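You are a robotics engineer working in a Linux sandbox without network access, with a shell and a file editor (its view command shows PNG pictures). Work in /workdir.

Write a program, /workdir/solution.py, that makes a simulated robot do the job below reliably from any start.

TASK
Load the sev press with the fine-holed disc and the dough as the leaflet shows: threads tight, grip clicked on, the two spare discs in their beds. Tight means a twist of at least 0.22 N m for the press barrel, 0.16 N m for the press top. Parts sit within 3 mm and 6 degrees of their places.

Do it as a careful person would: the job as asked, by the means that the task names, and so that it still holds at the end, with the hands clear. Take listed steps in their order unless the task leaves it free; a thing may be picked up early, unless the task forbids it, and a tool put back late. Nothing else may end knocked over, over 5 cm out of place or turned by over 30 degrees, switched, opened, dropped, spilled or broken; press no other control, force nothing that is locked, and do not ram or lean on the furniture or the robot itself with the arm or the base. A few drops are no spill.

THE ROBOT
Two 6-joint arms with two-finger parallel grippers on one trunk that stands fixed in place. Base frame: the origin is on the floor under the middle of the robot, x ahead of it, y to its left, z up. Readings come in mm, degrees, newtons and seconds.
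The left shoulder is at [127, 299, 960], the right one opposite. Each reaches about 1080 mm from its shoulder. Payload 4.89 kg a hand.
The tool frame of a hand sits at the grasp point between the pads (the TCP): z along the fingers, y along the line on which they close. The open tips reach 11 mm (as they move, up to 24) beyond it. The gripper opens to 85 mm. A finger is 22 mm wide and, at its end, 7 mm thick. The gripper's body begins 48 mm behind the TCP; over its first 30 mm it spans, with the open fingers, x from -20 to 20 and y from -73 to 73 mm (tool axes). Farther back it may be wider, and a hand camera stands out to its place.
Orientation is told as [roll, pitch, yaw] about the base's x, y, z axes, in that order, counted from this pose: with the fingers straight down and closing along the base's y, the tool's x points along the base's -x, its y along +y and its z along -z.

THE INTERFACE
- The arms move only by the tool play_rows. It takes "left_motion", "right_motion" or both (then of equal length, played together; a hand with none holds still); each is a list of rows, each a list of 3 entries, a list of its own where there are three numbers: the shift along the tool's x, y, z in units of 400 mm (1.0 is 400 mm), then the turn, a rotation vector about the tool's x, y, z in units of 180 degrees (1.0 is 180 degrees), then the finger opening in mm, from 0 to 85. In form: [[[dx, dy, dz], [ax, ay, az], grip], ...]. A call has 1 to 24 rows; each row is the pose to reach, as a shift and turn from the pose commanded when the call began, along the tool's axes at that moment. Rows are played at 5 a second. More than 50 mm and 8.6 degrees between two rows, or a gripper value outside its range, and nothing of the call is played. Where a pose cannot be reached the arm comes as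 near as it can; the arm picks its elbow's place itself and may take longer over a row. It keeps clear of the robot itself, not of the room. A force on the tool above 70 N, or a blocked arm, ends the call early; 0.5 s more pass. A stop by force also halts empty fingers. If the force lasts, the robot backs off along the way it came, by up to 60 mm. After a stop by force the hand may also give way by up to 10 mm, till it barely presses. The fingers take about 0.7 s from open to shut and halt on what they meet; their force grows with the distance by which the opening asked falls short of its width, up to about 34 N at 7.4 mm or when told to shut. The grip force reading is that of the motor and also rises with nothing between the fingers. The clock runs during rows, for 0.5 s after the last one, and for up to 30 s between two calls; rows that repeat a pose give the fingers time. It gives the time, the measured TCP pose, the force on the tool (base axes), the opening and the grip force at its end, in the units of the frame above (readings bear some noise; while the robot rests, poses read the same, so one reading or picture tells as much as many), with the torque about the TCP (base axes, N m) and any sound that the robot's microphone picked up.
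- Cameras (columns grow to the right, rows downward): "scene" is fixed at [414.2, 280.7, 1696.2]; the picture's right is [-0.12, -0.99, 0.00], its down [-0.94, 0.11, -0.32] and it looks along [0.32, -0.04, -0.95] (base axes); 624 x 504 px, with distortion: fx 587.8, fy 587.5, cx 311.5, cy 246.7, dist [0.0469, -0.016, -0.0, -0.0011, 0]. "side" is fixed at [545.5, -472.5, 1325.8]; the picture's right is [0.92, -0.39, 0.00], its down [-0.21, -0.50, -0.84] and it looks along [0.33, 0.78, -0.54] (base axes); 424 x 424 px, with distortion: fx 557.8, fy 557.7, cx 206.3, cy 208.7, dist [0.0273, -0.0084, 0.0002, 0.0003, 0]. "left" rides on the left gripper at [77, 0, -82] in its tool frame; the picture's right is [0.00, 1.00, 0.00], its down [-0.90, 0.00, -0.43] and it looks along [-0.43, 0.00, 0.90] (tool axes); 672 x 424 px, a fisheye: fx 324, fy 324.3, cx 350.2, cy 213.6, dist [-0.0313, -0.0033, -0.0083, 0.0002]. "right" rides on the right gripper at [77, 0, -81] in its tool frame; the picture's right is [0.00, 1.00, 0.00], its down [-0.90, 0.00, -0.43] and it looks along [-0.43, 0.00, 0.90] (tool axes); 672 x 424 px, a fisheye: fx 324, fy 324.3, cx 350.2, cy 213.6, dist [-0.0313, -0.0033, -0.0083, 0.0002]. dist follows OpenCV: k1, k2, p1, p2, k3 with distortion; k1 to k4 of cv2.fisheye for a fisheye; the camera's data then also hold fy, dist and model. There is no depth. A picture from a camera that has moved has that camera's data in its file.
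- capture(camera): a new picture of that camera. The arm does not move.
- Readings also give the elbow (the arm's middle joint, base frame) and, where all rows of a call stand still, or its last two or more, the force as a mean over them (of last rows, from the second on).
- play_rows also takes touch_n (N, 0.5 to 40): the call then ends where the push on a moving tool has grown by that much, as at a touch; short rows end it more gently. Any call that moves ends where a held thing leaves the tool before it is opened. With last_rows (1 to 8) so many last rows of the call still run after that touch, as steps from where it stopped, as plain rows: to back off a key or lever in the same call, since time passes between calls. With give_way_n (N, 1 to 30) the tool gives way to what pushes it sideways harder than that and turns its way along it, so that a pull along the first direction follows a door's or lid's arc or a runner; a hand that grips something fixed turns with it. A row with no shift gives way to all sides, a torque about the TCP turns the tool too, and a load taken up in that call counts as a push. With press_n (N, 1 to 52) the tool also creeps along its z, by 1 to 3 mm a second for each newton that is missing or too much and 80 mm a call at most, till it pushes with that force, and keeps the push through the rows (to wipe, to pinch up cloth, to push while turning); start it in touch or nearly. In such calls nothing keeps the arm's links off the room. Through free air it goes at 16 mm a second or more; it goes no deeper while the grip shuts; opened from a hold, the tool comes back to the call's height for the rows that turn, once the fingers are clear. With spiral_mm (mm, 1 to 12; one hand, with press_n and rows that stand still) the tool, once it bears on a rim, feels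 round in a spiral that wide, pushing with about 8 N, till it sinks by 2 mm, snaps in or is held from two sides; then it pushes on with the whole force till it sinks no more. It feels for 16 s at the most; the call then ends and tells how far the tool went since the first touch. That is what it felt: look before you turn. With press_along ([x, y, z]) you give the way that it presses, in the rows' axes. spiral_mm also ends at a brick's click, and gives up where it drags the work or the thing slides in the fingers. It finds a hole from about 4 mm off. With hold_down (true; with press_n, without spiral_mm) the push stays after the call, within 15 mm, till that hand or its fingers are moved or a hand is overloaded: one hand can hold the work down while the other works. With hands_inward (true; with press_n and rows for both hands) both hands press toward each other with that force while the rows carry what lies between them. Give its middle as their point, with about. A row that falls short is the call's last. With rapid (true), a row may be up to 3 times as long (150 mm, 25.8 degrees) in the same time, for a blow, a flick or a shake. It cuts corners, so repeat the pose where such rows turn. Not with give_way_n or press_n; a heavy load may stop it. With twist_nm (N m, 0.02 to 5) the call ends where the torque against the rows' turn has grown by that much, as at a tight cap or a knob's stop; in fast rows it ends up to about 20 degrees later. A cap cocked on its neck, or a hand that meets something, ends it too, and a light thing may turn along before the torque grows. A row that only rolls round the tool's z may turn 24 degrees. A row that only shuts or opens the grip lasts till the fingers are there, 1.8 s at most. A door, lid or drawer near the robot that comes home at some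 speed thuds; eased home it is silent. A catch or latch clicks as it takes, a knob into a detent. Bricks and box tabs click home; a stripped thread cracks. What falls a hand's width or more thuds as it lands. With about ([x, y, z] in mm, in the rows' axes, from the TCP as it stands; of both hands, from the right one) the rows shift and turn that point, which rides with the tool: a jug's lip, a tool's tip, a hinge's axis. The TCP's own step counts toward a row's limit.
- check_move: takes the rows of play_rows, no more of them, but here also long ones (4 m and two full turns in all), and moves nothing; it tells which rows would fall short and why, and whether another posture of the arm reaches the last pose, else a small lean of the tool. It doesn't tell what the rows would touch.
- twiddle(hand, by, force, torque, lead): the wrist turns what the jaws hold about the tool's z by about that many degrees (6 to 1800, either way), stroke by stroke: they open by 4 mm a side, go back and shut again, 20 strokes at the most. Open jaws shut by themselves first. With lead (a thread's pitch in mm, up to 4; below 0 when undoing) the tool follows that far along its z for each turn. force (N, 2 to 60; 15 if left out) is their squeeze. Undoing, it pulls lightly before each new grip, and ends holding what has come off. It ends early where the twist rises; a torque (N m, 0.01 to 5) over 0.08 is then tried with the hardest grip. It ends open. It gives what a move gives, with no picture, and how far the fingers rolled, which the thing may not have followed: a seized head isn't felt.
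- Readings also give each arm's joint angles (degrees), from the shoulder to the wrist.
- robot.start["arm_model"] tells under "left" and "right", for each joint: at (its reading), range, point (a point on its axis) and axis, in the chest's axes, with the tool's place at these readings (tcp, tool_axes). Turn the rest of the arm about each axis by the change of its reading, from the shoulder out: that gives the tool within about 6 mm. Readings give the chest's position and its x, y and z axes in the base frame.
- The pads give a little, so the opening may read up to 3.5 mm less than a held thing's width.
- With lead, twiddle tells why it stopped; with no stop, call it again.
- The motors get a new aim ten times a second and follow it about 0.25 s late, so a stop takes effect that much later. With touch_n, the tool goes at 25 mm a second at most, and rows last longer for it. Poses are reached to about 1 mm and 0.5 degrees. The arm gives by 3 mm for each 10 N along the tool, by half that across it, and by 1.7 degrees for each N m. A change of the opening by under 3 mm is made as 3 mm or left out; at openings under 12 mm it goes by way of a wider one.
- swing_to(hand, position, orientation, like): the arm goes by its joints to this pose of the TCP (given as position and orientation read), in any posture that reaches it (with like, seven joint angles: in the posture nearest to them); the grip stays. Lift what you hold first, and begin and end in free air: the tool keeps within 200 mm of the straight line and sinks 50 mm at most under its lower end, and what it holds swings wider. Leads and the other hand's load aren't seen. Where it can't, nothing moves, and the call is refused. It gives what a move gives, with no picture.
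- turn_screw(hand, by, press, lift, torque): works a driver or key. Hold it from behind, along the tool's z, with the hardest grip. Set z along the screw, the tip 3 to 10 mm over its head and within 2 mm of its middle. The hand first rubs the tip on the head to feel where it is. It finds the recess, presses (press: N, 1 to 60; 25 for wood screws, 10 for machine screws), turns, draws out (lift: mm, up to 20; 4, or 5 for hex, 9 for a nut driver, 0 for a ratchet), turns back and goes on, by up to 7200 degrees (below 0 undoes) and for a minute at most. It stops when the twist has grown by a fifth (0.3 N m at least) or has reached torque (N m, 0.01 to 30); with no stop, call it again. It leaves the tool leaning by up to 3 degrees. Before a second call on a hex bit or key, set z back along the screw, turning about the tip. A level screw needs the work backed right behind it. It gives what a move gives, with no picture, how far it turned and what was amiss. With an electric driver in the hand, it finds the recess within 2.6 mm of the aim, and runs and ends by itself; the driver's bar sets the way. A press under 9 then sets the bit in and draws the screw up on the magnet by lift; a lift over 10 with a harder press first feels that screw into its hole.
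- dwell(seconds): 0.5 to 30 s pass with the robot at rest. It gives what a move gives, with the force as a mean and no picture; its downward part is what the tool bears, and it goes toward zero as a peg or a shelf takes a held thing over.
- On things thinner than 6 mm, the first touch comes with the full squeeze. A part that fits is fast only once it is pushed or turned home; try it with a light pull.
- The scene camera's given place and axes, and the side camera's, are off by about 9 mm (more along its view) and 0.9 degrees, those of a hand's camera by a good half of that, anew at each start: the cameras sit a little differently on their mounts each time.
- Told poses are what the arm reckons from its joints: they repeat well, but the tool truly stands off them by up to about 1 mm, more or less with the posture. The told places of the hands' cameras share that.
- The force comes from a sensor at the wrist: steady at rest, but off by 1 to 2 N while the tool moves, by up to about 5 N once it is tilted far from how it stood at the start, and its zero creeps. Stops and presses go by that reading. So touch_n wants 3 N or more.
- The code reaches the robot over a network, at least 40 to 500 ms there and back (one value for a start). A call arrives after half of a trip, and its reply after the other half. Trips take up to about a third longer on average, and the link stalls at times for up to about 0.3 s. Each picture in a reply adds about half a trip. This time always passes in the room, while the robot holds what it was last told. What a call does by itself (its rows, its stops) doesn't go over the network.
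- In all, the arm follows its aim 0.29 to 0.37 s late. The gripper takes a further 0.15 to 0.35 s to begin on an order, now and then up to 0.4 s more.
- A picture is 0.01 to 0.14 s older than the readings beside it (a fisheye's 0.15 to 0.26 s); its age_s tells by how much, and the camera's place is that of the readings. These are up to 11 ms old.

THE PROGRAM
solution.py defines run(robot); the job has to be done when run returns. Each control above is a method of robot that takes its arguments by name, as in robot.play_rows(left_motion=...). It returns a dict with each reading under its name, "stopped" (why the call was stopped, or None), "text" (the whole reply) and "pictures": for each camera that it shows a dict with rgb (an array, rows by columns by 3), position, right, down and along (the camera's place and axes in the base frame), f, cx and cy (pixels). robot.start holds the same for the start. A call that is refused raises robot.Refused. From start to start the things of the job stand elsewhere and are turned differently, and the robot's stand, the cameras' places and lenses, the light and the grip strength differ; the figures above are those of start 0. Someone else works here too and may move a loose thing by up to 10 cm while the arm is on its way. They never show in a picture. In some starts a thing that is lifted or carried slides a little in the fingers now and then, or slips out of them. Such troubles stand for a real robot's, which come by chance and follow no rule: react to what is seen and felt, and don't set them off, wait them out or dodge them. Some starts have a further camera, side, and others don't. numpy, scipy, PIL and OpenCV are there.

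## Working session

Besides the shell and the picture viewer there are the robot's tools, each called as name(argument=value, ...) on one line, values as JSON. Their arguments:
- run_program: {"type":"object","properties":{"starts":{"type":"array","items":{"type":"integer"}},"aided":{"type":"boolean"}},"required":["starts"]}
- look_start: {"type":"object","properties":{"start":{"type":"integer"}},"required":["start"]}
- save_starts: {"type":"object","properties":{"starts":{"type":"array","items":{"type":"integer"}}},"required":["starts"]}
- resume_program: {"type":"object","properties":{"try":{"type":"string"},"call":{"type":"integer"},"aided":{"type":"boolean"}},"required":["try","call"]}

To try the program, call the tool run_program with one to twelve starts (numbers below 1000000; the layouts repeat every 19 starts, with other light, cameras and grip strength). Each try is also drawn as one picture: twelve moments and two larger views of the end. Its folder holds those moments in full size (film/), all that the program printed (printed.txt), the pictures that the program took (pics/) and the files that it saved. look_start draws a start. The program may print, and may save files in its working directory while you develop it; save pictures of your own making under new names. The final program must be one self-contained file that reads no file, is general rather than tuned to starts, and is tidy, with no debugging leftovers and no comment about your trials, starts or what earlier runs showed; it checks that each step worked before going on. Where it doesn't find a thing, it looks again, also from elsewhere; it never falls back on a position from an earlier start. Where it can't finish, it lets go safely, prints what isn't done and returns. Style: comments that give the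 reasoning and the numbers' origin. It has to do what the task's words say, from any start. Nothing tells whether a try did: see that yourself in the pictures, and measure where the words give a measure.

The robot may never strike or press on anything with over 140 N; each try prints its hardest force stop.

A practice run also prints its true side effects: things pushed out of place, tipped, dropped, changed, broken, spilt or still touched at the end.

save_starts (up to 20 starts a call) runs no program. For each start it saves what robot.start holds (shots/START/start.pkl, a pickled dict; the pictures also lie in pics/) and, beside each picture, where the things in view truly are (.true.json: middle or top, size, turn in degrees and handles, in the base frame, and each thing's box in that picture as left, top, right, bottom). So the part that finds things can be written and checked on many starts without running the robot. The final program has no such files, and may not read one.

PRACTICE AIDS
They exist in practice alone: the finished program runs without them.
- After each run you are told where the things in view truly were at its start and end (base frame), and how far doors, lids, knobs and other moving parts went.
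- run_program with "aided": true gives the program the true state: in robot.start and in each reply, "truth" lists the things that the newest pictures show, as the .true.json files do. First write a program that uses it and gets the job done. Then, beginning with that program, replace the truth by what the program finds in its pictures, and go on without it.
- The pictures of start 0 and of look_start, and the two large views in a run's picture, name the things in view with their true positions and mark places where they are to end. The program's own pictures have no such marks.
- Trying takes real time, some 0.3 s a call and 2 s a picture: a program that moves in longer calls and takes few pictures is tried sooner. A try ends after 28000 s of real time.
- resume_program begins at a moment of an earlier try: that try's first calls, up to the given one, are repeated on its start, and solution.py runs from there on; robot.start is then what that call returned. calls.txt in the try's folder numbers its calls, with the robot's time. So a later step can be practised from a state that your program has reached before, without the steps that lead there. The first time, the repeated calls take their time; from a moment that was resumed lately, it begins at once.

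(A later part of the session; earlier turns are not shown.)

```bash
cd /workdir && ls && wc -l src/*.py dev/*.py && cat dev/build.sh
```

```text
__pycache__
dev
pics
runs
shots
solution.py
src
start0
tmp
   127 src/a_head.py
    55 src/b_parts.py
   203 src/c_view.py
   109 src/d_find.py
    70 src/e_hand.py
   130 src/f_scene.py
   313 src/g_work.py
   186 src/h_job.py
    40 dev/base0.py
    52 dev/dbg.py
    31 dev/e1.py
    10 dev/e10.py
     5 dev/e11.py
    32 dev/e2.py
    39 dev/e3.py
    31 dev/e4.py
     7 dev/e5.py
    18 dev/e6.py
    13 dev/e7.py
    24 dev/e8.py
    16 dev/e9.py
    48 dev/lib.py
    16 dev/mont.py
    17 dev/t1.py
    21 dev/t2.py
    19 dev/t3.py
    28 dev/t4.py
    28 dev/t5.py
    67 dev/trace.py
    75 dev/vis0.py
  1830 total
cd /workdir; cat src/[a-h]_*.py > solution.py; [ "$1" = dbg ] && cat dev/trace.py >> solution.py; python3 -m pyflakes solution.py 2>/dev/null; python3 -m py_compile solution.py; wc -l solution.py
```

```bash
cd /workdir && cat src/a_head.py src/b_parts.py src/c_view.py
```

```text
"""Loads the sev press as its leaflet shows.

The left hand does the work. It calibrates its camera on the stand, finds every part by fitting the
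part's shape to the edges in its pictures, and looks again before each grasp and after each step.
Lengths are in mm, angles in degrees, forces in N, all in the base frame unless said otherwise.
"""
import contextlib
import itertools
from collections import namedtuple

import cv2
import numpy as np
from scipy.spatial.transform import Rotation


class Trouble(Exception):
    """A step did not go as planned."""


# ---------------------------------------------------------------- poses

UP = np.array([0.0, 0.0, 1.0])


def vec(*values):
    return np.array(values, float)


def norm(v):
    return np.linalg.norm(v, axis=-1)


def unit(v):
    return v / (norm(v)[..., None] + 1e-12)


def turn(rotvec):
    return Rotation.from_rotvec(rotvec, degrees=True).as_matrix()


def turn_between(a, b):
    """The rotation vector, in the axes a, that takes a to b."""
    return Rotation.from_matrix(a.T @ b).as_rotvec(degrees=True)


def wrap(angle, period=360.0):
    return (angle + period / 2) % period - period / 2


class Pose(namedtuple("Pose", "p R")):
    """A place and its axes (the columns of R)."""

    def of(self, points):
        return np.asarray(points, float) @ self.R.T + self.p

    def into(self, points):
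        return (np.asarray(points, float) - self.p) @ self.R

    def __matmul__(self, other):
        return Pose(self.of(other.p), self.R @ other.R)

    def inverse(self):
        return Pose(-self.p @ self.R, self.R.T)

    def shifted(self, shift):
        return Pose(self.p + shift, self.R)

    def raised(self, height):
        return self.shifted(height * UP)

    def at_height(self, z):
        return self.raised(z - self.p[2])

    def spun(self, angle):
        return Pose(self.p, turn(angle * UP) @ self.R)

    @property
    def yaw(self):
        return np.degrees(np.arctan2(-self.R[0, 1], self.R[1, 1]))

    @property
    def tilt(self):
        return np.degrees(np.arccos(np.clip(self.R[2, 2], -1, 1)))


def upright(p, yaw=0.0):
    return Pose(np.array(p, float), turn(yaw * UP))


def line(a, b, step, sweep=8.0):
    """Poses from a to b, at most `step` mm and `sweep` degrees apart. Yaw goes the way that the wrist
    can: never through 180."""
    lean_a, lean_b = a.spun(-a.yaw).R, b.spun(-b.yaw).R
    lean, yaw = turn_between(lean_a, lean_b), b.yaw - a.yaw
    count = int(max(norm(b.p - a.p) / step, np.hypot(norm(lean), yaw) / sweep)) + 1
    return [Pose(a.p + t * (b.p - a.p), lean_a @ turn(t * lean)).spun(a.yaw + t * yaw)
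            for t in np.linspace(0, 1, count + 1)]


FINGERS_DOWN = np.diag([-1.0, 1.0, -1.0])


def tool_axes(yaw, lean=0.0):
    """Fingers down; with a positive lean they point away from the camera's side of the hand."""
    return turn(yaw * UP) @ turn(vec(0, -lean, 0)) @ FINGERS_DOWN


def tip_reach(opening):
    """How far the tips stand beyond the TCP: they swing on 57 mm links, from 11 (open) to 24."""
    return np.sqrt(57.1 ** 2 - (opening / 2 - 4.9) ** 2) - 32.5


def hand_boxes(opening):
    """Fingers, links and body of the gripper as (low corner, high corner) in the tool's axes."""
    half, tip = opening / 2, tip_reach(opening)
    one_side = [((-11, half, tip - 16), (11, half + 9, tip)),
                ((-11, half, tip - 38), (11, half + 16, tip - 16)),
                ((-20, half + 2, tip - 62), (20, half + 32, tip - 36)),
                ((-20, 0, -85), (20, 73, tip - 62))]
    other_side = [((a[0], -b[1], a[2]), (b[0], -a[1], b[2])) for a, b in one_side]
    return np.array(one_side + other_side + [((-38, -42, -150), (38, 42, -68))], float)


def corners(boxes):
    return np.array([list(itertools.product(*box.T)) for box in boxes])


# ---------------------------------------------------------------- the parts' shapes

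def circle(radius, z, x=0.0, y=0.0, corners=48):
    a = np.arange(corners) * 2 * np.pi / corners
    return np.c_[x + radius * np.cos(a), y + radius * np.sin(a), np.full(corners, float(z))]


def hexagon(across_flats, z, x=0.0):
    return circle(across_flats / np.sqrt(3), z, x, corners=6)


def lathe(*profile):
    """A convex round solid from (radius, height) pairs."""
    return np.vstack([circle(radius, z) for radius, z in profile])


def slab(length, width, heights, corner):
    return np.vstack([circle(corner, z, i * (length / 2 - corner), j * (width / 2 - corner), 16)
                      for z in heights for i in (-1, 1) for j in (-1, 1)])


def on_leaflet(across, up):
    """Points of the leaflet's face, which leans back by 35 degrees from its foot."""
    return np.array([(a, u, 0.0) for a in across for u in up]) @ turn(vec(55, 0, 0)).T + 2 * UP


# A part's origin is the middle of its underside. It is a union of convex solids, whose outline
# shows in a picture, with recesses (rim, depth) whose edges show too. A turn by `period` about its
# axis leaves it the same; that is 0 if it is round. Sizes are the kit's own.
Part = namedtuple("Part", "name solids recesses period", defaults=((), 0))

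TABLE_HEIGHT = 740.0  # nominal; it is measured along with the camera's mount
STAND_HEIGHT, POCKET_DEPTH, BED_DEPTH = 28.0, 7.0, 4.0
POCKET_X, BED_X = -62.0, {"star": 6.0, "slotted": 68.0}
DISC_HEIGHT, POST_HEIGHT = 2.4, 20.0
RING_HEIGHT, LIP_HEIGHT = 18.4, 3.4
BARREL_HEIGHT, DOUGH_HEIGHT, PLUNGER_HEIGHT, TOP_HEIGHT, GRIP_HEIGHT = 105.0, 60.0, 110.0, 26.0, 38.0

STAND = Part("stand", [slab(214, 96, (0, STAND_HEIGHT), 8)],
             [(hexagon(58.7, STAND_HEIGHT - 0.4, POCKET_X), POCKET_DEPTH - 1.4)]
             + [(circle(25.9, STAND_HEIGHT - 0.4, x), BED_DEPTH - 0.6) for x in BED_X.values()], 360)
DISCS = {kind: Part(f"{kind} disc", [circle(24.6, DISC_HEIGHT)], (), period)
         for kind, period in (("star", 60), ("slotted", 180), ("fine-holed", 0))}
RING = Part("ring", [np.vstack([hexagon(57, 0), hexagon(57, 9)]), lathe((28.3, 9), (28.3, RING_HEIGHT))],
            [(circle(20, LIP_HEIGHT), LIP_HEIGHT)], 60)
BARREL = Part("barrel", [lathe((24.7, 0), (24.7, BARREL_HEIGHT))], [(circle(22.3, BARREL_HEIGHT), 0)])
DOUGH = Part("dough", [lathe((17, 0), (19.5, 4.5), (20.3, 30), (19.5, 57.5), (15.5, DOUGH_HEIGHT))])
PLUNGER = Part("plunger", [lathe((21.5, 0), (21.5, 6)), lathe((6, 6), (6, 108), (4.5, PLUNGER_HEIGHT))])
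TOP = Part("top", [lathe((28.8, 0), (28.8, 12), (27.8, 15)), lathe((11, 13), (11, TOP_HEIGHT))],
           [(circle(6.8, TOP_HEIGHT - 0.5), 0)])
GRIP = Part("grip", [lathe((13.7, 0), (13.7, 14)),
                     lathe((13.7, 14), (21, 21), (21, 29), (18, 34), (12, 37), (4, GRIP_HEIGHT))])
# The leaflet is as white as the table, so it is found by the dark plan in its lower right corner.
LEAFLET = Part("leaflet", [on_leaflet((-70, 70), (15, 76))], (), 360)
LEAFLET_FACE = on_leaflet(np.arange(-340, 85, 12), np.arange(0, 325, 12))
# ---------------------------------------------------------------- pictures and shape fitting

def sample(image, pixels, how=cv2.INTER_LINEAR):
    pixels = pixels.astype(np.float32)
    return cv2.remap(image, pixels[..., 0], pixels[..., 1], how)


class View:
    """One picture with its camera. `mount` corrects the told pose: a shift and a turn in the camera's
    axes, then a shift in the base's. A camera's pictures share it, so a calibration reaches them all."""

    def __init__(self, picture, mount):
        axes = np.array([picture["right"], picture["down"], picture["along"]], float).T
        self.told = Pose(vec(*picture["position"]), Rotation.from_matrix(axes).as_matrix())
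        self.mount = mount
        self.focal = vec(picture["f"], picture.get("fy", picture["f"]))
        self.centre = vec(picture["cx"], picture["cy"])
        self.dist = np.array(picture.get("dist", np.zeros(5)), float)
        self.fisheye = picture.get("model") == "fisheye"
        self.rgb = cv2.GaussianBlur(np.asarray(picture["rgb"], np.float32), (0, 0), 0.7)
        self.usable = np.zeros(self.rgb.shape[:2], np.float32)
        self.usable[4:-4, 4:-4] = 1
        if self.fisheye:  # the lens's image circle ends about 60 degrees off its axis
            rows, columns = np.indices(self.usable.shape)
            self.usable[np.hypot(columns - self.centre[0], rows - self.centre[1]) > self.focal[0]] = 0
        # Every part is redder than it is blue, measured against the white table: the picture's bright pixels.
        colours = self.rgb[self.usable > 0]
        ranked = colours[np.argsort(colours.sum(1))]
        red, _, blue = np.moveaxis(self.rgb / np.median(ranked[len(ranked) * 6 // 10:], 0), -1, 0)
        self.warmth = (red - blue) / (red + 0.1)

    @property
    def camera(self):
        return self.told.shifted(self.mount[6:]) @ Pose(self.mount[:3], turn(self.mount[3:6]))

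    def project(self, points):
        x, y, z = np.moveaxis(self.camera.into(points), -1, 0)
        k = self.dist
        if self.fisheye:
            r = np.hypot(x, y) + 1e-9
            t = np.minimum(np.arctan2(r, z), 1.4)
            scale = t * np.polyval([k[3], k[2], k[1], k[0], 1], t * t) / r
            u, v = x * scale, y * scale
        else:
            x, y = np.clip(x / z, -1.2, 1.2), np.clip(y / z, -1.2, 1.2)
            r2 = x * x + y * y
            scale = np.polyval([k[4], k[1], k[0], 1], r2)
            u = x * scale + 2 * k[2] * x * y + k[3] * (r2 + 2 * x * x)
            v = y * scale + k[2] * (r2 + 2 * y * y) + 2 * k[3] * x * y
        return np.stack([u, v], -1) * self.focal + self.centre

    def hide(self, solid, margin=5):
        """Ignore the pixels that a convex solid covers."""
        hull = cv2.convexHull(np.round(self.project(solid)).astype(np.int32))
        cv2.fillConvexPoly(self.usable, hull, 0)
        cv2.polylines(self.usable, [hull], True, 0, 2 * margin)

    def outline(self, part, pose, spacing=2.5):
        """Points of the part's visible edges, `spacing` pixels apart, and their outward normals
        in the picture."""
        eye = self.camera.p
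        ahead = unit(pose.p - eye)
        across = unit(np.cross(self.camera.R[:, 1], ahead))
        pinhole = Pose(eye, np.c_[across, np.cross(ahead, across), ahead])

        def flat(points):  # a pinhole view, in which straight edges stay straight
            q = pinhole.into(points)
            return q[:, :2] / q[:, 2:] * self.focal[0]

        def trace(loop):
            loop = np.vstack([loop, loop[:1]])
            length = np.r_[0, np.cumsum(norm(np.diff(flat(loop), axis=0)))]
            marks = np.arange(spacing / 2, length[-1] - 0.1, spacing)
            return [np.stack([np.interp(marks + d, length, c) for c in loop.T], 1) for d in (0, 0.1)]

        solids = [pose.of(solid) for solid in part.solids]
        loops = [s[cv2.convexHull(flat(s).astype(np.float32), returnPoints=False)[:, 0]] for s in solids]
        pairs = []
        for loop in loops:
            points, onward = trace(loop)
            for other in (flat(o).astype(np.float32) for o in loops if o is not loop):
                shows = np.array([cv2.pointPolygonTest(other, tuple(q), True) < -0.5 for q in flat(points)], bool)
                points, onward = points[shows], onward[shows]
            pairs.append((points, onward))
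        for rim, depth in part.recesses:
            if pose.into(eye)[2] < rim[0, 2]:
                continue
            # Where the recess's wall faces the camera, the clear edge is the one at the wall's foot.
            points, onward = trace(pose.of(rim))
            faces = np.sum(np.cross(pose.R[:, 2], onward - points) * (eye - points), 1) > 0
            sink = np.outer(faces, depth * pose.R[:, 2])
            pairs.append((points - sink, onward - sink))
        points, onward = (np.vstack(column) for column in zip(*pairs))
        along = unit(self.project(onward) - self.project(points))
        return points, np.c_[along[:, 1], -along[:, 0]]

    def nearest_edges(self, pixels, normals, reach):
        """Along each normal, the offset of the strongest colour step within reach, and its height."""
        offsets = np.arange(-reach - 0.75, reach + 0.76, 0.25)
        profile = sample(self.rgb, pixels[:, None] + offsets[:, None] * normals[:, None], cv2.INTER_CUBIC)
        step = norm(profile[:, 4:] - profile[:, :-4])
        before, here, after = step[:, :-2], step[:, 1:-1], step[:, 2:]
        peaks = here * ((here >= before) & (here > after))
        best = np.argmax(peaks * np.exp(-0.5 * (offsets[3:-3] / reach) ** 2), 1)
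        a, b, c, height = (x[np.arange(len(best)), best] for x in (before, here, after, peaks))
        return offsets[3:-3][best] + 0.125 * np.clip((c - a) / (2 * b - a - c + 1e-6), -1, 1), height


# Which of a pose's six freedoms (shift x, y, z, turn x, y, z) a fit may use.
SLIDE, SLIDE_SPIN, SHIFT, SHIFT_SPIN, SHIFT_TILT = (
    np.eye(6)[list(axes)] for axes in ((0, 1), (0, 1, 5), (0, 1, 2), (0, 1, 2, 5), (0, 1, 2, 3, 4)))


def fit(views, part, pose, freedoms, reaches=(5, 3, 2, 2), calibrate=False):
    """Moves the pose, and with `calibrate` the camera's mount, till the part's edges lie on the
    pictures' edges. Gives the pose and the share of visible edge points that match within a pixel."""
    count, match = len(freedoms), 0.0
    for reach in reaches:
        slopes, misses, visible = [], [], 0
        for view in views:
            points, normals = view.outline(part, pose)
            pixels = view.project(points)
            miss, height = view.nearest_edges(pixels, normals, reach)
            shows = sample(view.usable, pixels[None])[0] > 0.99
            visible += shows.sum()
            keep = shows & (height > 5)  # grey levels per pixel: above the cameras' grain
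            slope = np.stack([np.sum((view.project(points + 0.1 * e) - pixels) * normals, 1) * 10
                              for e in np.eye(3)], 1)
            columns = np.c_[slope, np.radians(np.cross(points - pose.p, slope))] @ freedoms.T
            if calibrate:
                eye, axes = view.camera
                columns = np.c_[columns, -slope @ axes, -np.radians(np.cross(points - eye, slope)) @ axes]
            slopes.append(columns[keep])
            misses.append(miss[keep])
        slopes, misses = np.vstack(slopes), np.concatenate(misses)
        if len(misses) < 10:
            return pose, 0.0
        step = np.zeros(slopes.shape[1])
        for scale in np.geomspace(reach, max(0.5, reach / 5), 6):  # ever harder on stray edges
            weighted = slopes.T / (1 + ((misses - slopes @ step) / scale) ** 2)
            step = np.linalg.solve(weighted @ slopes + 0.05 * np.eye(len(step)), weighted @ misses)
        change = step[:count] @ freedoms
        pose = Pose(pose.p + change[:3], turn(change[3:]) @ pose.R)
        if calibrate:
            views[0].mount[:6] += step[count:]
        match = np.sum(np.abs(misses - slopes @ step) < 1) / visible
    return pose, match


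def search(views, part, poses, radius, pitch=1.5):
    """Of the poses, each shifted sideways by up to `radius`, the one whose edges match best."""
    steps = np.arange(-(radius // pitch), radius // pitch + 1) * pitch
    shifts = np.array([(x, y, 0) for x in steps for y in steps if np.hypot(x, y) <= radius])
    scores = np.zeros((len(poses), len(shifts)))
    for view, (index, pose) in itertools.product(views, enumerate(poses)):
        points, normals = view.outline(part, pose, 5)
        pixels = view.project(points + shifts[:, None])
        half = max(1.2, 0.7 * pitch * view.focal[0] / norm(pose.p - view.camera.p))
        step = norm(sample(view.rgb, pixels + half * normals) - sample(view.rgb, pixels - half * normals))
        # Steps count up to 40 grey levels, so that a whole outline beats a piece of a stark one.
        scores[index] += np.where(sample(view.usable, pixels) > 0.99, np.minimum(step, 40), 15).mean(1)
    index, shift = np.unravel_index(scores.argmax(), scores.shape)
    return poses[index].shifted(shifts[shift])


def disc_pattern(kind):
    """The edges of a disc's openings, drawn at 4 pixels a mm round the picture's middle."""
    if kind == "star":
        shapes = [circle(1, 0, corners=12)[:, :2] * np.tile([5.0, 11.5], 6)[:, None]]
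    elif kind == "slotted":
        shapes = [vec((-x, y - 1.2), (x, y - 1.2), (x, y + 1.2), (-x, y + 1.2))
                  for x, y in ((12, -10), (16, 0), (12, 10))]
    else:
        shapes = [circle(0.9, 0, x, y, 8)[:, :2]
                  for n in range(5) for x, y, _ in circle(4.5 * n, 0, corners=max(1, 6 * n))]
    drawing = np.zeros((169, 169), np.uint8)
    cv2.fillPoly(drawing, [np.round((s * 4 + 84) * 16).astype(np.int32) for s in shapes], 255, cv2.LINE_AA, 4)
    return edge_strength(cv2.GaussianBlur(drawing.astype(np.float32), (0, 0), 1.5))


def edge_strength(image):
    squares = sum(cv2.Sobel(image, cv2.CV_32F, *order) ** 2 for order in ((1, 0), (0, 1)))
    return np.sqrt(np.atleast_3d(squares).sum(2)) / 8


def read_disc(view, pose):
    """Which disc lies at the pose: the part, its pose turned like its pattern, and the likeness."""
    x, y = np.meshgrid(*[np.arange(-84, 85) / 4] * 2)
    pixels = view.project(pose.of(np.stack([x, y, np.full_like(x, DISC_HEIGHT - 0.5)], -1)))
    inside = (np.hypot(x, y) < 20.5) & (sample(view.usable, pixels) > 0.99)
    if inside.sum() < 5000:  # a quarter of the face
        return None, pose, 0.0
    seen = np.sqrt(edge_strength(sample(view.rgb, pixels))[inside])
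    guesses = []
    for kind, disc in DISCS.items():
        pattern, period = np.sqrt(disc_pattern(kind)), disc.period or 60
        for angle in range(-period // 2, period // 2):
            turned = cv2.warpAffine(pattern, cv2.getRotationMatrix2D((84, 84), -angle, 1), (169, 169))
            guesses.append((np.corrcoef(seen, turned[inside])[0, 1], kind, angle))
    likeness, kind, angle = max(guesses)
    return DISCS[kind], pose @ upright((0, 0, 0), angle), likeness
```

```bash
cd /workdir && cat src/d_find.py src/e_hand.py src/f_scene.py
```

```text
# ---------------------------------------------------------------- finding things on the table

CELL = 2.0
GRID = np.stack(np.meshgrid(np.arange(520, 1200, CELL), np.arange(-220, 700, CELL), 0.0, indexing="ij"), -1)[:, :, 0]
# A part on its side has its axis this far from upright; plunger and grip rest on ends of unlike size.
LYING_TILT = {"barrel": 90.0, "dough": 90.0, "plunger": 98.6, "grip": 71.0}
LEAST_MATCH = 0.62  # a part matches about 0.9 of its edges, another thing's outline about half


def is_disc(part):
    return part.name.endswith("disc")


def is_lying(pose):
    return 45 < pose.tilt < 135


def middle(part, pose):
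    points = np.vstack(part.solids)
    return pose.of((points.min(0) + points.max(0)) / 2)


def spun_in_place(part, pose, angle):
    return pose.spun(angle).shifted(middle(part, pose) - middle(part, pose.spun(angle)))


def resting(part, z, tilt=0.0):
    """The part at rest on a top at height z, in all its turns, 10 degrees apart."""
    axes = turn(vec(0, tilt, 0))
    lowest = (np.vstack(part.solids) @ axes[2]).min() if tilt else 0.0
    period = {0: part.period, 90: 180}.get(tilt, 360)
    return [Pose((z - lowest) * UP, axes).spun(yaw) for yaw in range(0, period or 1, 10)]


def table_map(views, z, warmths, values):
    """For each cell of the grid at height z, the mean over the views of a value given to its warmth."""
    seen, total = 0.1, 0.0
    for view in views:
        pixels = view.project(GRID + z * UP)
        usable = sample(view.usable, pixels)
        total = total + usable * np.interp(sample(view.warmth, pixels), warmths, values)
        seen = seen + usable
    return total / seen


def likely_places(views, part, poses, count):
    """Places where the part's footprint, in one of the poses, is coloured and a band round it isn't."""
    widest = max(part.solids, key=lambda solid: np.ptp(solid[:, 0]))
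    # The table's warmth stays under 0.06. Wood has 0.15 (in a glare) to 0.4, brass up to 0.7; that
    # step sets the discs off from their board. Squaring quells what only some views put in a cell.
    wood = 0.75 if is_disc(part) else 1.0
    coloured = table_map(views, poses[0].of(widest)[:, 2].mean(), (0.06, 0.16, 0.4, 0.6), (0, wood, wood, 1)) ** 2
    scores = []
    for pose in poses:
        cells = (pose.of(np.vstack(part.solids)) - middle(part, pose))[:, 1::-1] / CELL
        half = int(np.abs(cells).max()) + 8
        inside = np.zeros((2 * half + 1,) * 2, np.float32)
        cv2.fillConvexPoly(inside, cv2.convexHull(np.round(cells + half).astype(np.int32)), 1)
        band = cv2.dilate(inside, cv2.getStructuringElement(cv2.MORPH_ELLIPSE, (11, 11))) - inside
        if part is RING:  # the table shows through it
            cv2.circle(inside, (half, half), int(20 / CELL), 0, -1)
        scores.append(cv2.filter2D(coloured, -1, inside / inside.sum() - band / band.sum()))
    best, which = np.max(scores, 0), np.argmax(scores, 0)
    for _ in range(count):
        cell = np.unravel_index(best.argmax(), best.shape)
        if best[cell] < 0.05:
            return
        best[norm(GRID - GRID[cell]) < 25] = 0
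        pose = poses[which[cell]]
        pose = pose.shifted((GRID[cell] - middle(part, pose)) * (1, 1, 0))
        yield pose
        if len(poses) == 36:  # a footprint hardly tells one end from the other
            yield spun_in_place(part, pose, 180)


def locate(views, part, pose, radius=9.0):
    """The part's pose near a guess, at the same height, and how well its edges match there."""
    turns = is_lying(pose) or part.period and not is_disc(part)
    guesses = [spun_in_place(part, pose, angle) for angle in ((-6, -3, 0, 3, 6) if turns else (0,))]
    return fit(views, part, search(views, part, guesses, radius), SLIDE_SPIN if turns else SLIDE, (3, 2, 2))


def find_stand(views):
    """The stand's rough pose. The camera need not be calibrated, so each view judges it alone."""
    guesses = []
    for guess in likely_places(views, STAND, resting(STAND, TABLE_HEIGHT), 4):
        pose, _ = locate(views, STAND, guess)
        guesses.append((sorted(fit([view], STAND, pose, SHIFT_SPIN)[1] for view in views)[-2], pose))
    match, pose = max(guesses, key=lambda guess: guess[0], default=(0, None))
    if match < 0.8:  # turned end for end, it still matches 0.7
        raise Trouble("the stand is not to be seen")
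    return pose


def sightings(views, part, z, tilt=0.0):
    """(match, part, pose) for each place where the part seems to rest on a top at height z."""
    for guess in likely_places(views, part, resting(part, z, tilt), 14):
        pose, match = locate(views, part, guess)
        if match > LEAST_MATCH:
            yield match, part, pose


def disc_sightings(views, z):
    """From afar the fine holes hardly show, so a disc without a clear star or slots is the fine one."""
    for match, disc, pose in sightings(views, DISCS["fine-holed"], z):
        read, turned, likeness = max((read_disc(view, pose) for view in views), key=lambda guess: guess[2])
        yield (match, read, turned) if likeness > 0.42 else (match, disc, pose)


# ---------------------------------------------------------------- the hand

CAMERA_PLACE = vec(76.9, 0, -81.4)  # in the tool's axes


class Hand:
    """One arm. Moves are planned from the pose last read, so no error builds up over stops."""

    def __init__(self, robot, side):
        self.robot, self.side = robot, side
        self.mount, self.frame_offsets = np.zeros(9), []
        self.opening = 85.0
        self.read(robot.start)

    def read(self, reply):
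        def value(name):
            return np.array(reply[f"{self.side}_{name}"], float)

        axes = Rotation.from_euler("xyz", value("orientation"), degrees=True).as_matrix() @ FINGERS_DOWN
        self.pose = Pose(value("position"), axes)
        self.force, self.torque = value("ft_force"), value("wrist_torque")
        self.width, self.squeeze = float(value("grip_width")), float(value("grip_force"))
        self.reply = reply
        return reply

    def rows(self, poses):
        return [[(self.pose.into(pose.p) / 400).tolist(), (turn_between(self.pose.R, pose.R) / 180).tolist(),
                 float(self.opening)] for pose in poses]

    def play(self, poses, **options):
        """Plays the poses as rows. Gives the reason if that was stopped."""
        for first in range(0, len(poses), 24):
            motion = {f"{self.side}_motion": self.rows(poses[first:first + 24])}
            if self.read(self.robot.play_rows(**motion, **options))["stopped"]:
                break
        return self.reply["stopped"]

    def move(self, target, step=20.0, sweep=8.0, **options):
        return self.play(line(self.pose, target, step, sweep)[1:], **options)

    def settle(self, target, point=(0, 0, 0)):
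        """Goes to the pose and corrects till this point of the tool is within 0.3 mm of its place."""
        self.move(target, step=6)
        for _ in range(5):
            miss = target.of(point) - self.pose.of(point)
            if norm(miss[:2]) < 0.3 and abs(miss[2]) < 0.6:
                break
            self.move(self.pose.shifted(miss))

    def lower_to(self, z, force=3.0, step=1.0):
        """Goes straight down, gently. Tells whether the hand met something."""
        return bool(self.move(self.pose.at_height(z), step=step, touch_n=force))

    def open_to(self, opening):
        self.opening = float(np.clip(opening, 0, 85))
        self.play([self.pose] * 2)

    def look(self):
        """A picture from the hand's camera, with the fingers blanked out. The camera's told place and
        the tool's differ by a steady mm or so; that is taken out, so that sight and motion agree."""
        self.play([self.pose])  # a picture is up to 0.26 s older than its pose: come to rest first
        picture = self.robot.capture(camera=self.side)["pictures"][self.side]
        self.frame_offsets.append(self.pose.of(CAMERA_PLACE) - picture["position"])
        self.mount[6:] = np.mean(self.frame_offsets, 0)
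        view = View(picture, self.mount)
        for box in corners(hand_boxes(self.width)):
            view.hide(self.pose.of(box))
        return view


# ---------------------------------------------------------------- room for the hand

SHOULDER = vec(60, 420, 960)  # of the left arm; this and the links' lengths are from its arm_model
FULL_STRETCH = 812.0  # upper arm and forearm are 817 together
CAMERA_BOX = ((20, -25, -125), (102, 25, -72))
WRIST_RADIUS = 62.0


def wrist_joints(tool):
    """The middles of the left arm's three wrist joints, from the forearm out."""
    third = tool.of((0, 0, -242))
    x, y, _ = third - SHOULDER
    heading = np.arctan2(y, x) + np.arcsin(134 / max(np.hypot(x, y), 134))
    leftward = vec(-np.sin(heading), np.cos(heading), 0)
    second = third - 100 * unit(np.cross(tool.R[:, 2], leftward))
    return np.array([second + 134 * leftward, second, third])


def stretch(tool):
    return norm(wrist_joints(tool)[0] - SHOULDER)


def within_reach(tool):
    """The pose, drawn towards the shoulder as far as the arm's length asks."""
    while stretch(tool) > FULL_STRETCH:
        tool = tool.shifted(2 * unit((SHOULDER - tool.p) * (1, 1, 0)))
    return tool


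def surface(part):
    """Points 6 to 8 mm apart on the walls of the part's solids."""
    points = []
    for solid in part.solids:
        rim = cv2.convexHull(solid[:, :2].astype(np.float32))[:, 0]
        rim = np.vstack([rim, rim[:1]])
        length = np.r_[0, np.cumsum(norm(np.diff(rim, axis=0)))]
        x, y = (np.interp(np.arange(0, length[-1], 6), length, column) for column in rim.T)
        low, high = solid[:, 2].min(), solid[:, 2].max()
        points += [np.c_[x, y, np.full_like(x, z)] for z in np.linspace(low, high, int((high - low) / 8) + 2)]
    return np.vstack(points)


class Scene:
    """What is known to stand where."""

    def __init__(self):
        self.table = TABLE_HEIGHT
        self.poses, self.points = {}, {}

    def note(self, part, pose):
        self.poses[part.name] = pose
        self.points[part.name] = pose.of(LEAFLET_FACE if part is LEAFLET else surface(part))

    def forget(self, part):
        self.poses.pop(part.name, None)
        self.points.pop(part.name, None)

    def shift_table(self, rise):
        self.table += rise
        self.poses = {name: pose.raised(rise) for name, pose in self.poses.items()}

    def obstacles(self, without=()):
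        skipped = [part.name for part in without]
        return np.vstack([np.zeros((0, 3))] + [p for name, p in self.points.items() if name not in skipped])

    def update(self, views, parts):
        """Finds these parts anew. The best matches are taken first, and each claims its place."""
        found = []
        for part in parts:
            self.poses.pop(part.name, None)
            if not is_disc(part):
                for tilt in {0.0, LYING_TILT.get(part.name, 0.0)}:
                    found += sightings(views, part, self.table, tilt)
        if any(map(is_disc, parts)):
            found += [*disc_sightings(views, self.table + POST_HEIGHT), *disc_sightings(views, self.table)]
        wanted, claimed = {part.name for part in parts}, []
        for _, part, pose in sorted(found, key=lambda sighting: -sighting[0]):
            place = middle(part, pose)
            on_stand = np.all(np.abs(self.poses["stand"].into(place)[:2]) < STAND.solids[0].max(0)[:2])
            if part.name in wanted and not on_stand and all(norm((place - p)[:2]) > 35 for p, _ in claimed):
                wanted.remove(part.name)
                claimed.append((place, pose.of(np.vstack(part.solids))))
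                self.note(part, pose)
                if is_disc(part):  # its post stays when it goes
                    self.points.setdefault(f"post of the {part.name}", pose.of(circle(18, 0, corners=16)))
        # Whatever else is strongly coloured, such as folded clothes, is taken to be 45 mm high.
        for view, solid in itertools.product(views, [s for _, s in claimed] + [self.points["stand"]]):
            view.hide(solid)
        others = GRID[::4, ::4][table_map(views, self.table + 25, (-0.5, -0.4, 0.5, 0.6), (1, 0, 0, 1))[::4, ::4] > 0.8]
        self.points["other things"] = np.vstack([others + (self.table + z) * UP for z in (15, 30, 45)])

    def clearance(self, tool, opening, obstacles, load=None):
        """The gap from the hand, its wrist and its load (points in the tool's axes) to the obstacles.
        The table counts too, but not for the fingertips."""
        bulk = [CAMERA_BOX] if load is None else [CAMERA_BOX, (load.min(0), load.max(0))]
        low, high = np.vstack([hand_boxes(opening), bulk]).transpose(1, 0, 2)
        near = tool.into(obstacles[norm(obstacles - tool.p) < 200])[:, None]
        wrist = wrist_joints(tool)
        wrist = np.vstack([wrist, (wrist[1:] + wrist[:-1]) / 2])
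        return min(norm(near - np.clip(near, low, high)).min(initial=np.inf),
                   norm(obstacles[::3, None] - wrist).min(initial=np.inf) - WRIST_RADIUS,
                   tool.of(corners(np.array(bulk, float)))[..., 2].min() - self.table,
                   wrist[:, 2].min() - WRIST_RADIUS - self.table)

    def cost(self, tool, opening, obstacles, rise):
        """How awkward a pose is, from which the hand has to rise by so much: infinite if it won't do.
        Best is an upright, unturned hand with 25 mm of room, on an arm that is neither stretched nor
        folded and doesn't stand out to the left of the table, where a wall may be."""
        wrist, reach = wrist_joints(tool), max(stretch(tool), stretch(tool.raised(rise)))
        last_joint = np.degrees(np.arccos(np.clip(unit(wrist[1] - wrist[2]) @ tool.R[:, 0], -1, 1)))
        if reach > FULL_STRETCH or stretch(tool) < 300 or max(last_joint, abs(tool.yaw)) > 162:
            return np.inf
        gap = self.clearance(tool, opening, obstacles)
        if gap < 1.5:
            return np.inf
        excess = max(0, reach - 785) + max(0, 380 - stretch(tool)) / 3 + max(0, wrist[0, 1] - 670)
        return 200 / min(gap, 25) + 0.6 * (180 - tool.tilt) + 0.03 * abs(tool.yaw) + 0.4 * excess

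    def route(self, start, goal, opening, load=None):
        """Up, across and down, at the least height that leaves 15 mm of room."""
        obstacles = self.obstacles()
        lowest = max(start.p[2], goal.p[2])
        for z in np.arange(lowest, max(lowest, self.table + 330) + 1, 10):
            across = [within_reach(pose) for pose in line(start.at_height(z), goal.at_height(z), 28)]
            if all(self.clearance(pose, opening, obstacles, load) > 15 for pose in across):
                # Each corner is in twice, so that the arm doesn't cut it.
                return line(start, across[0], 20)[1:] + across + line(across[-1], goal, 20)
        raise Trouble("there is no free way for the hand")
```

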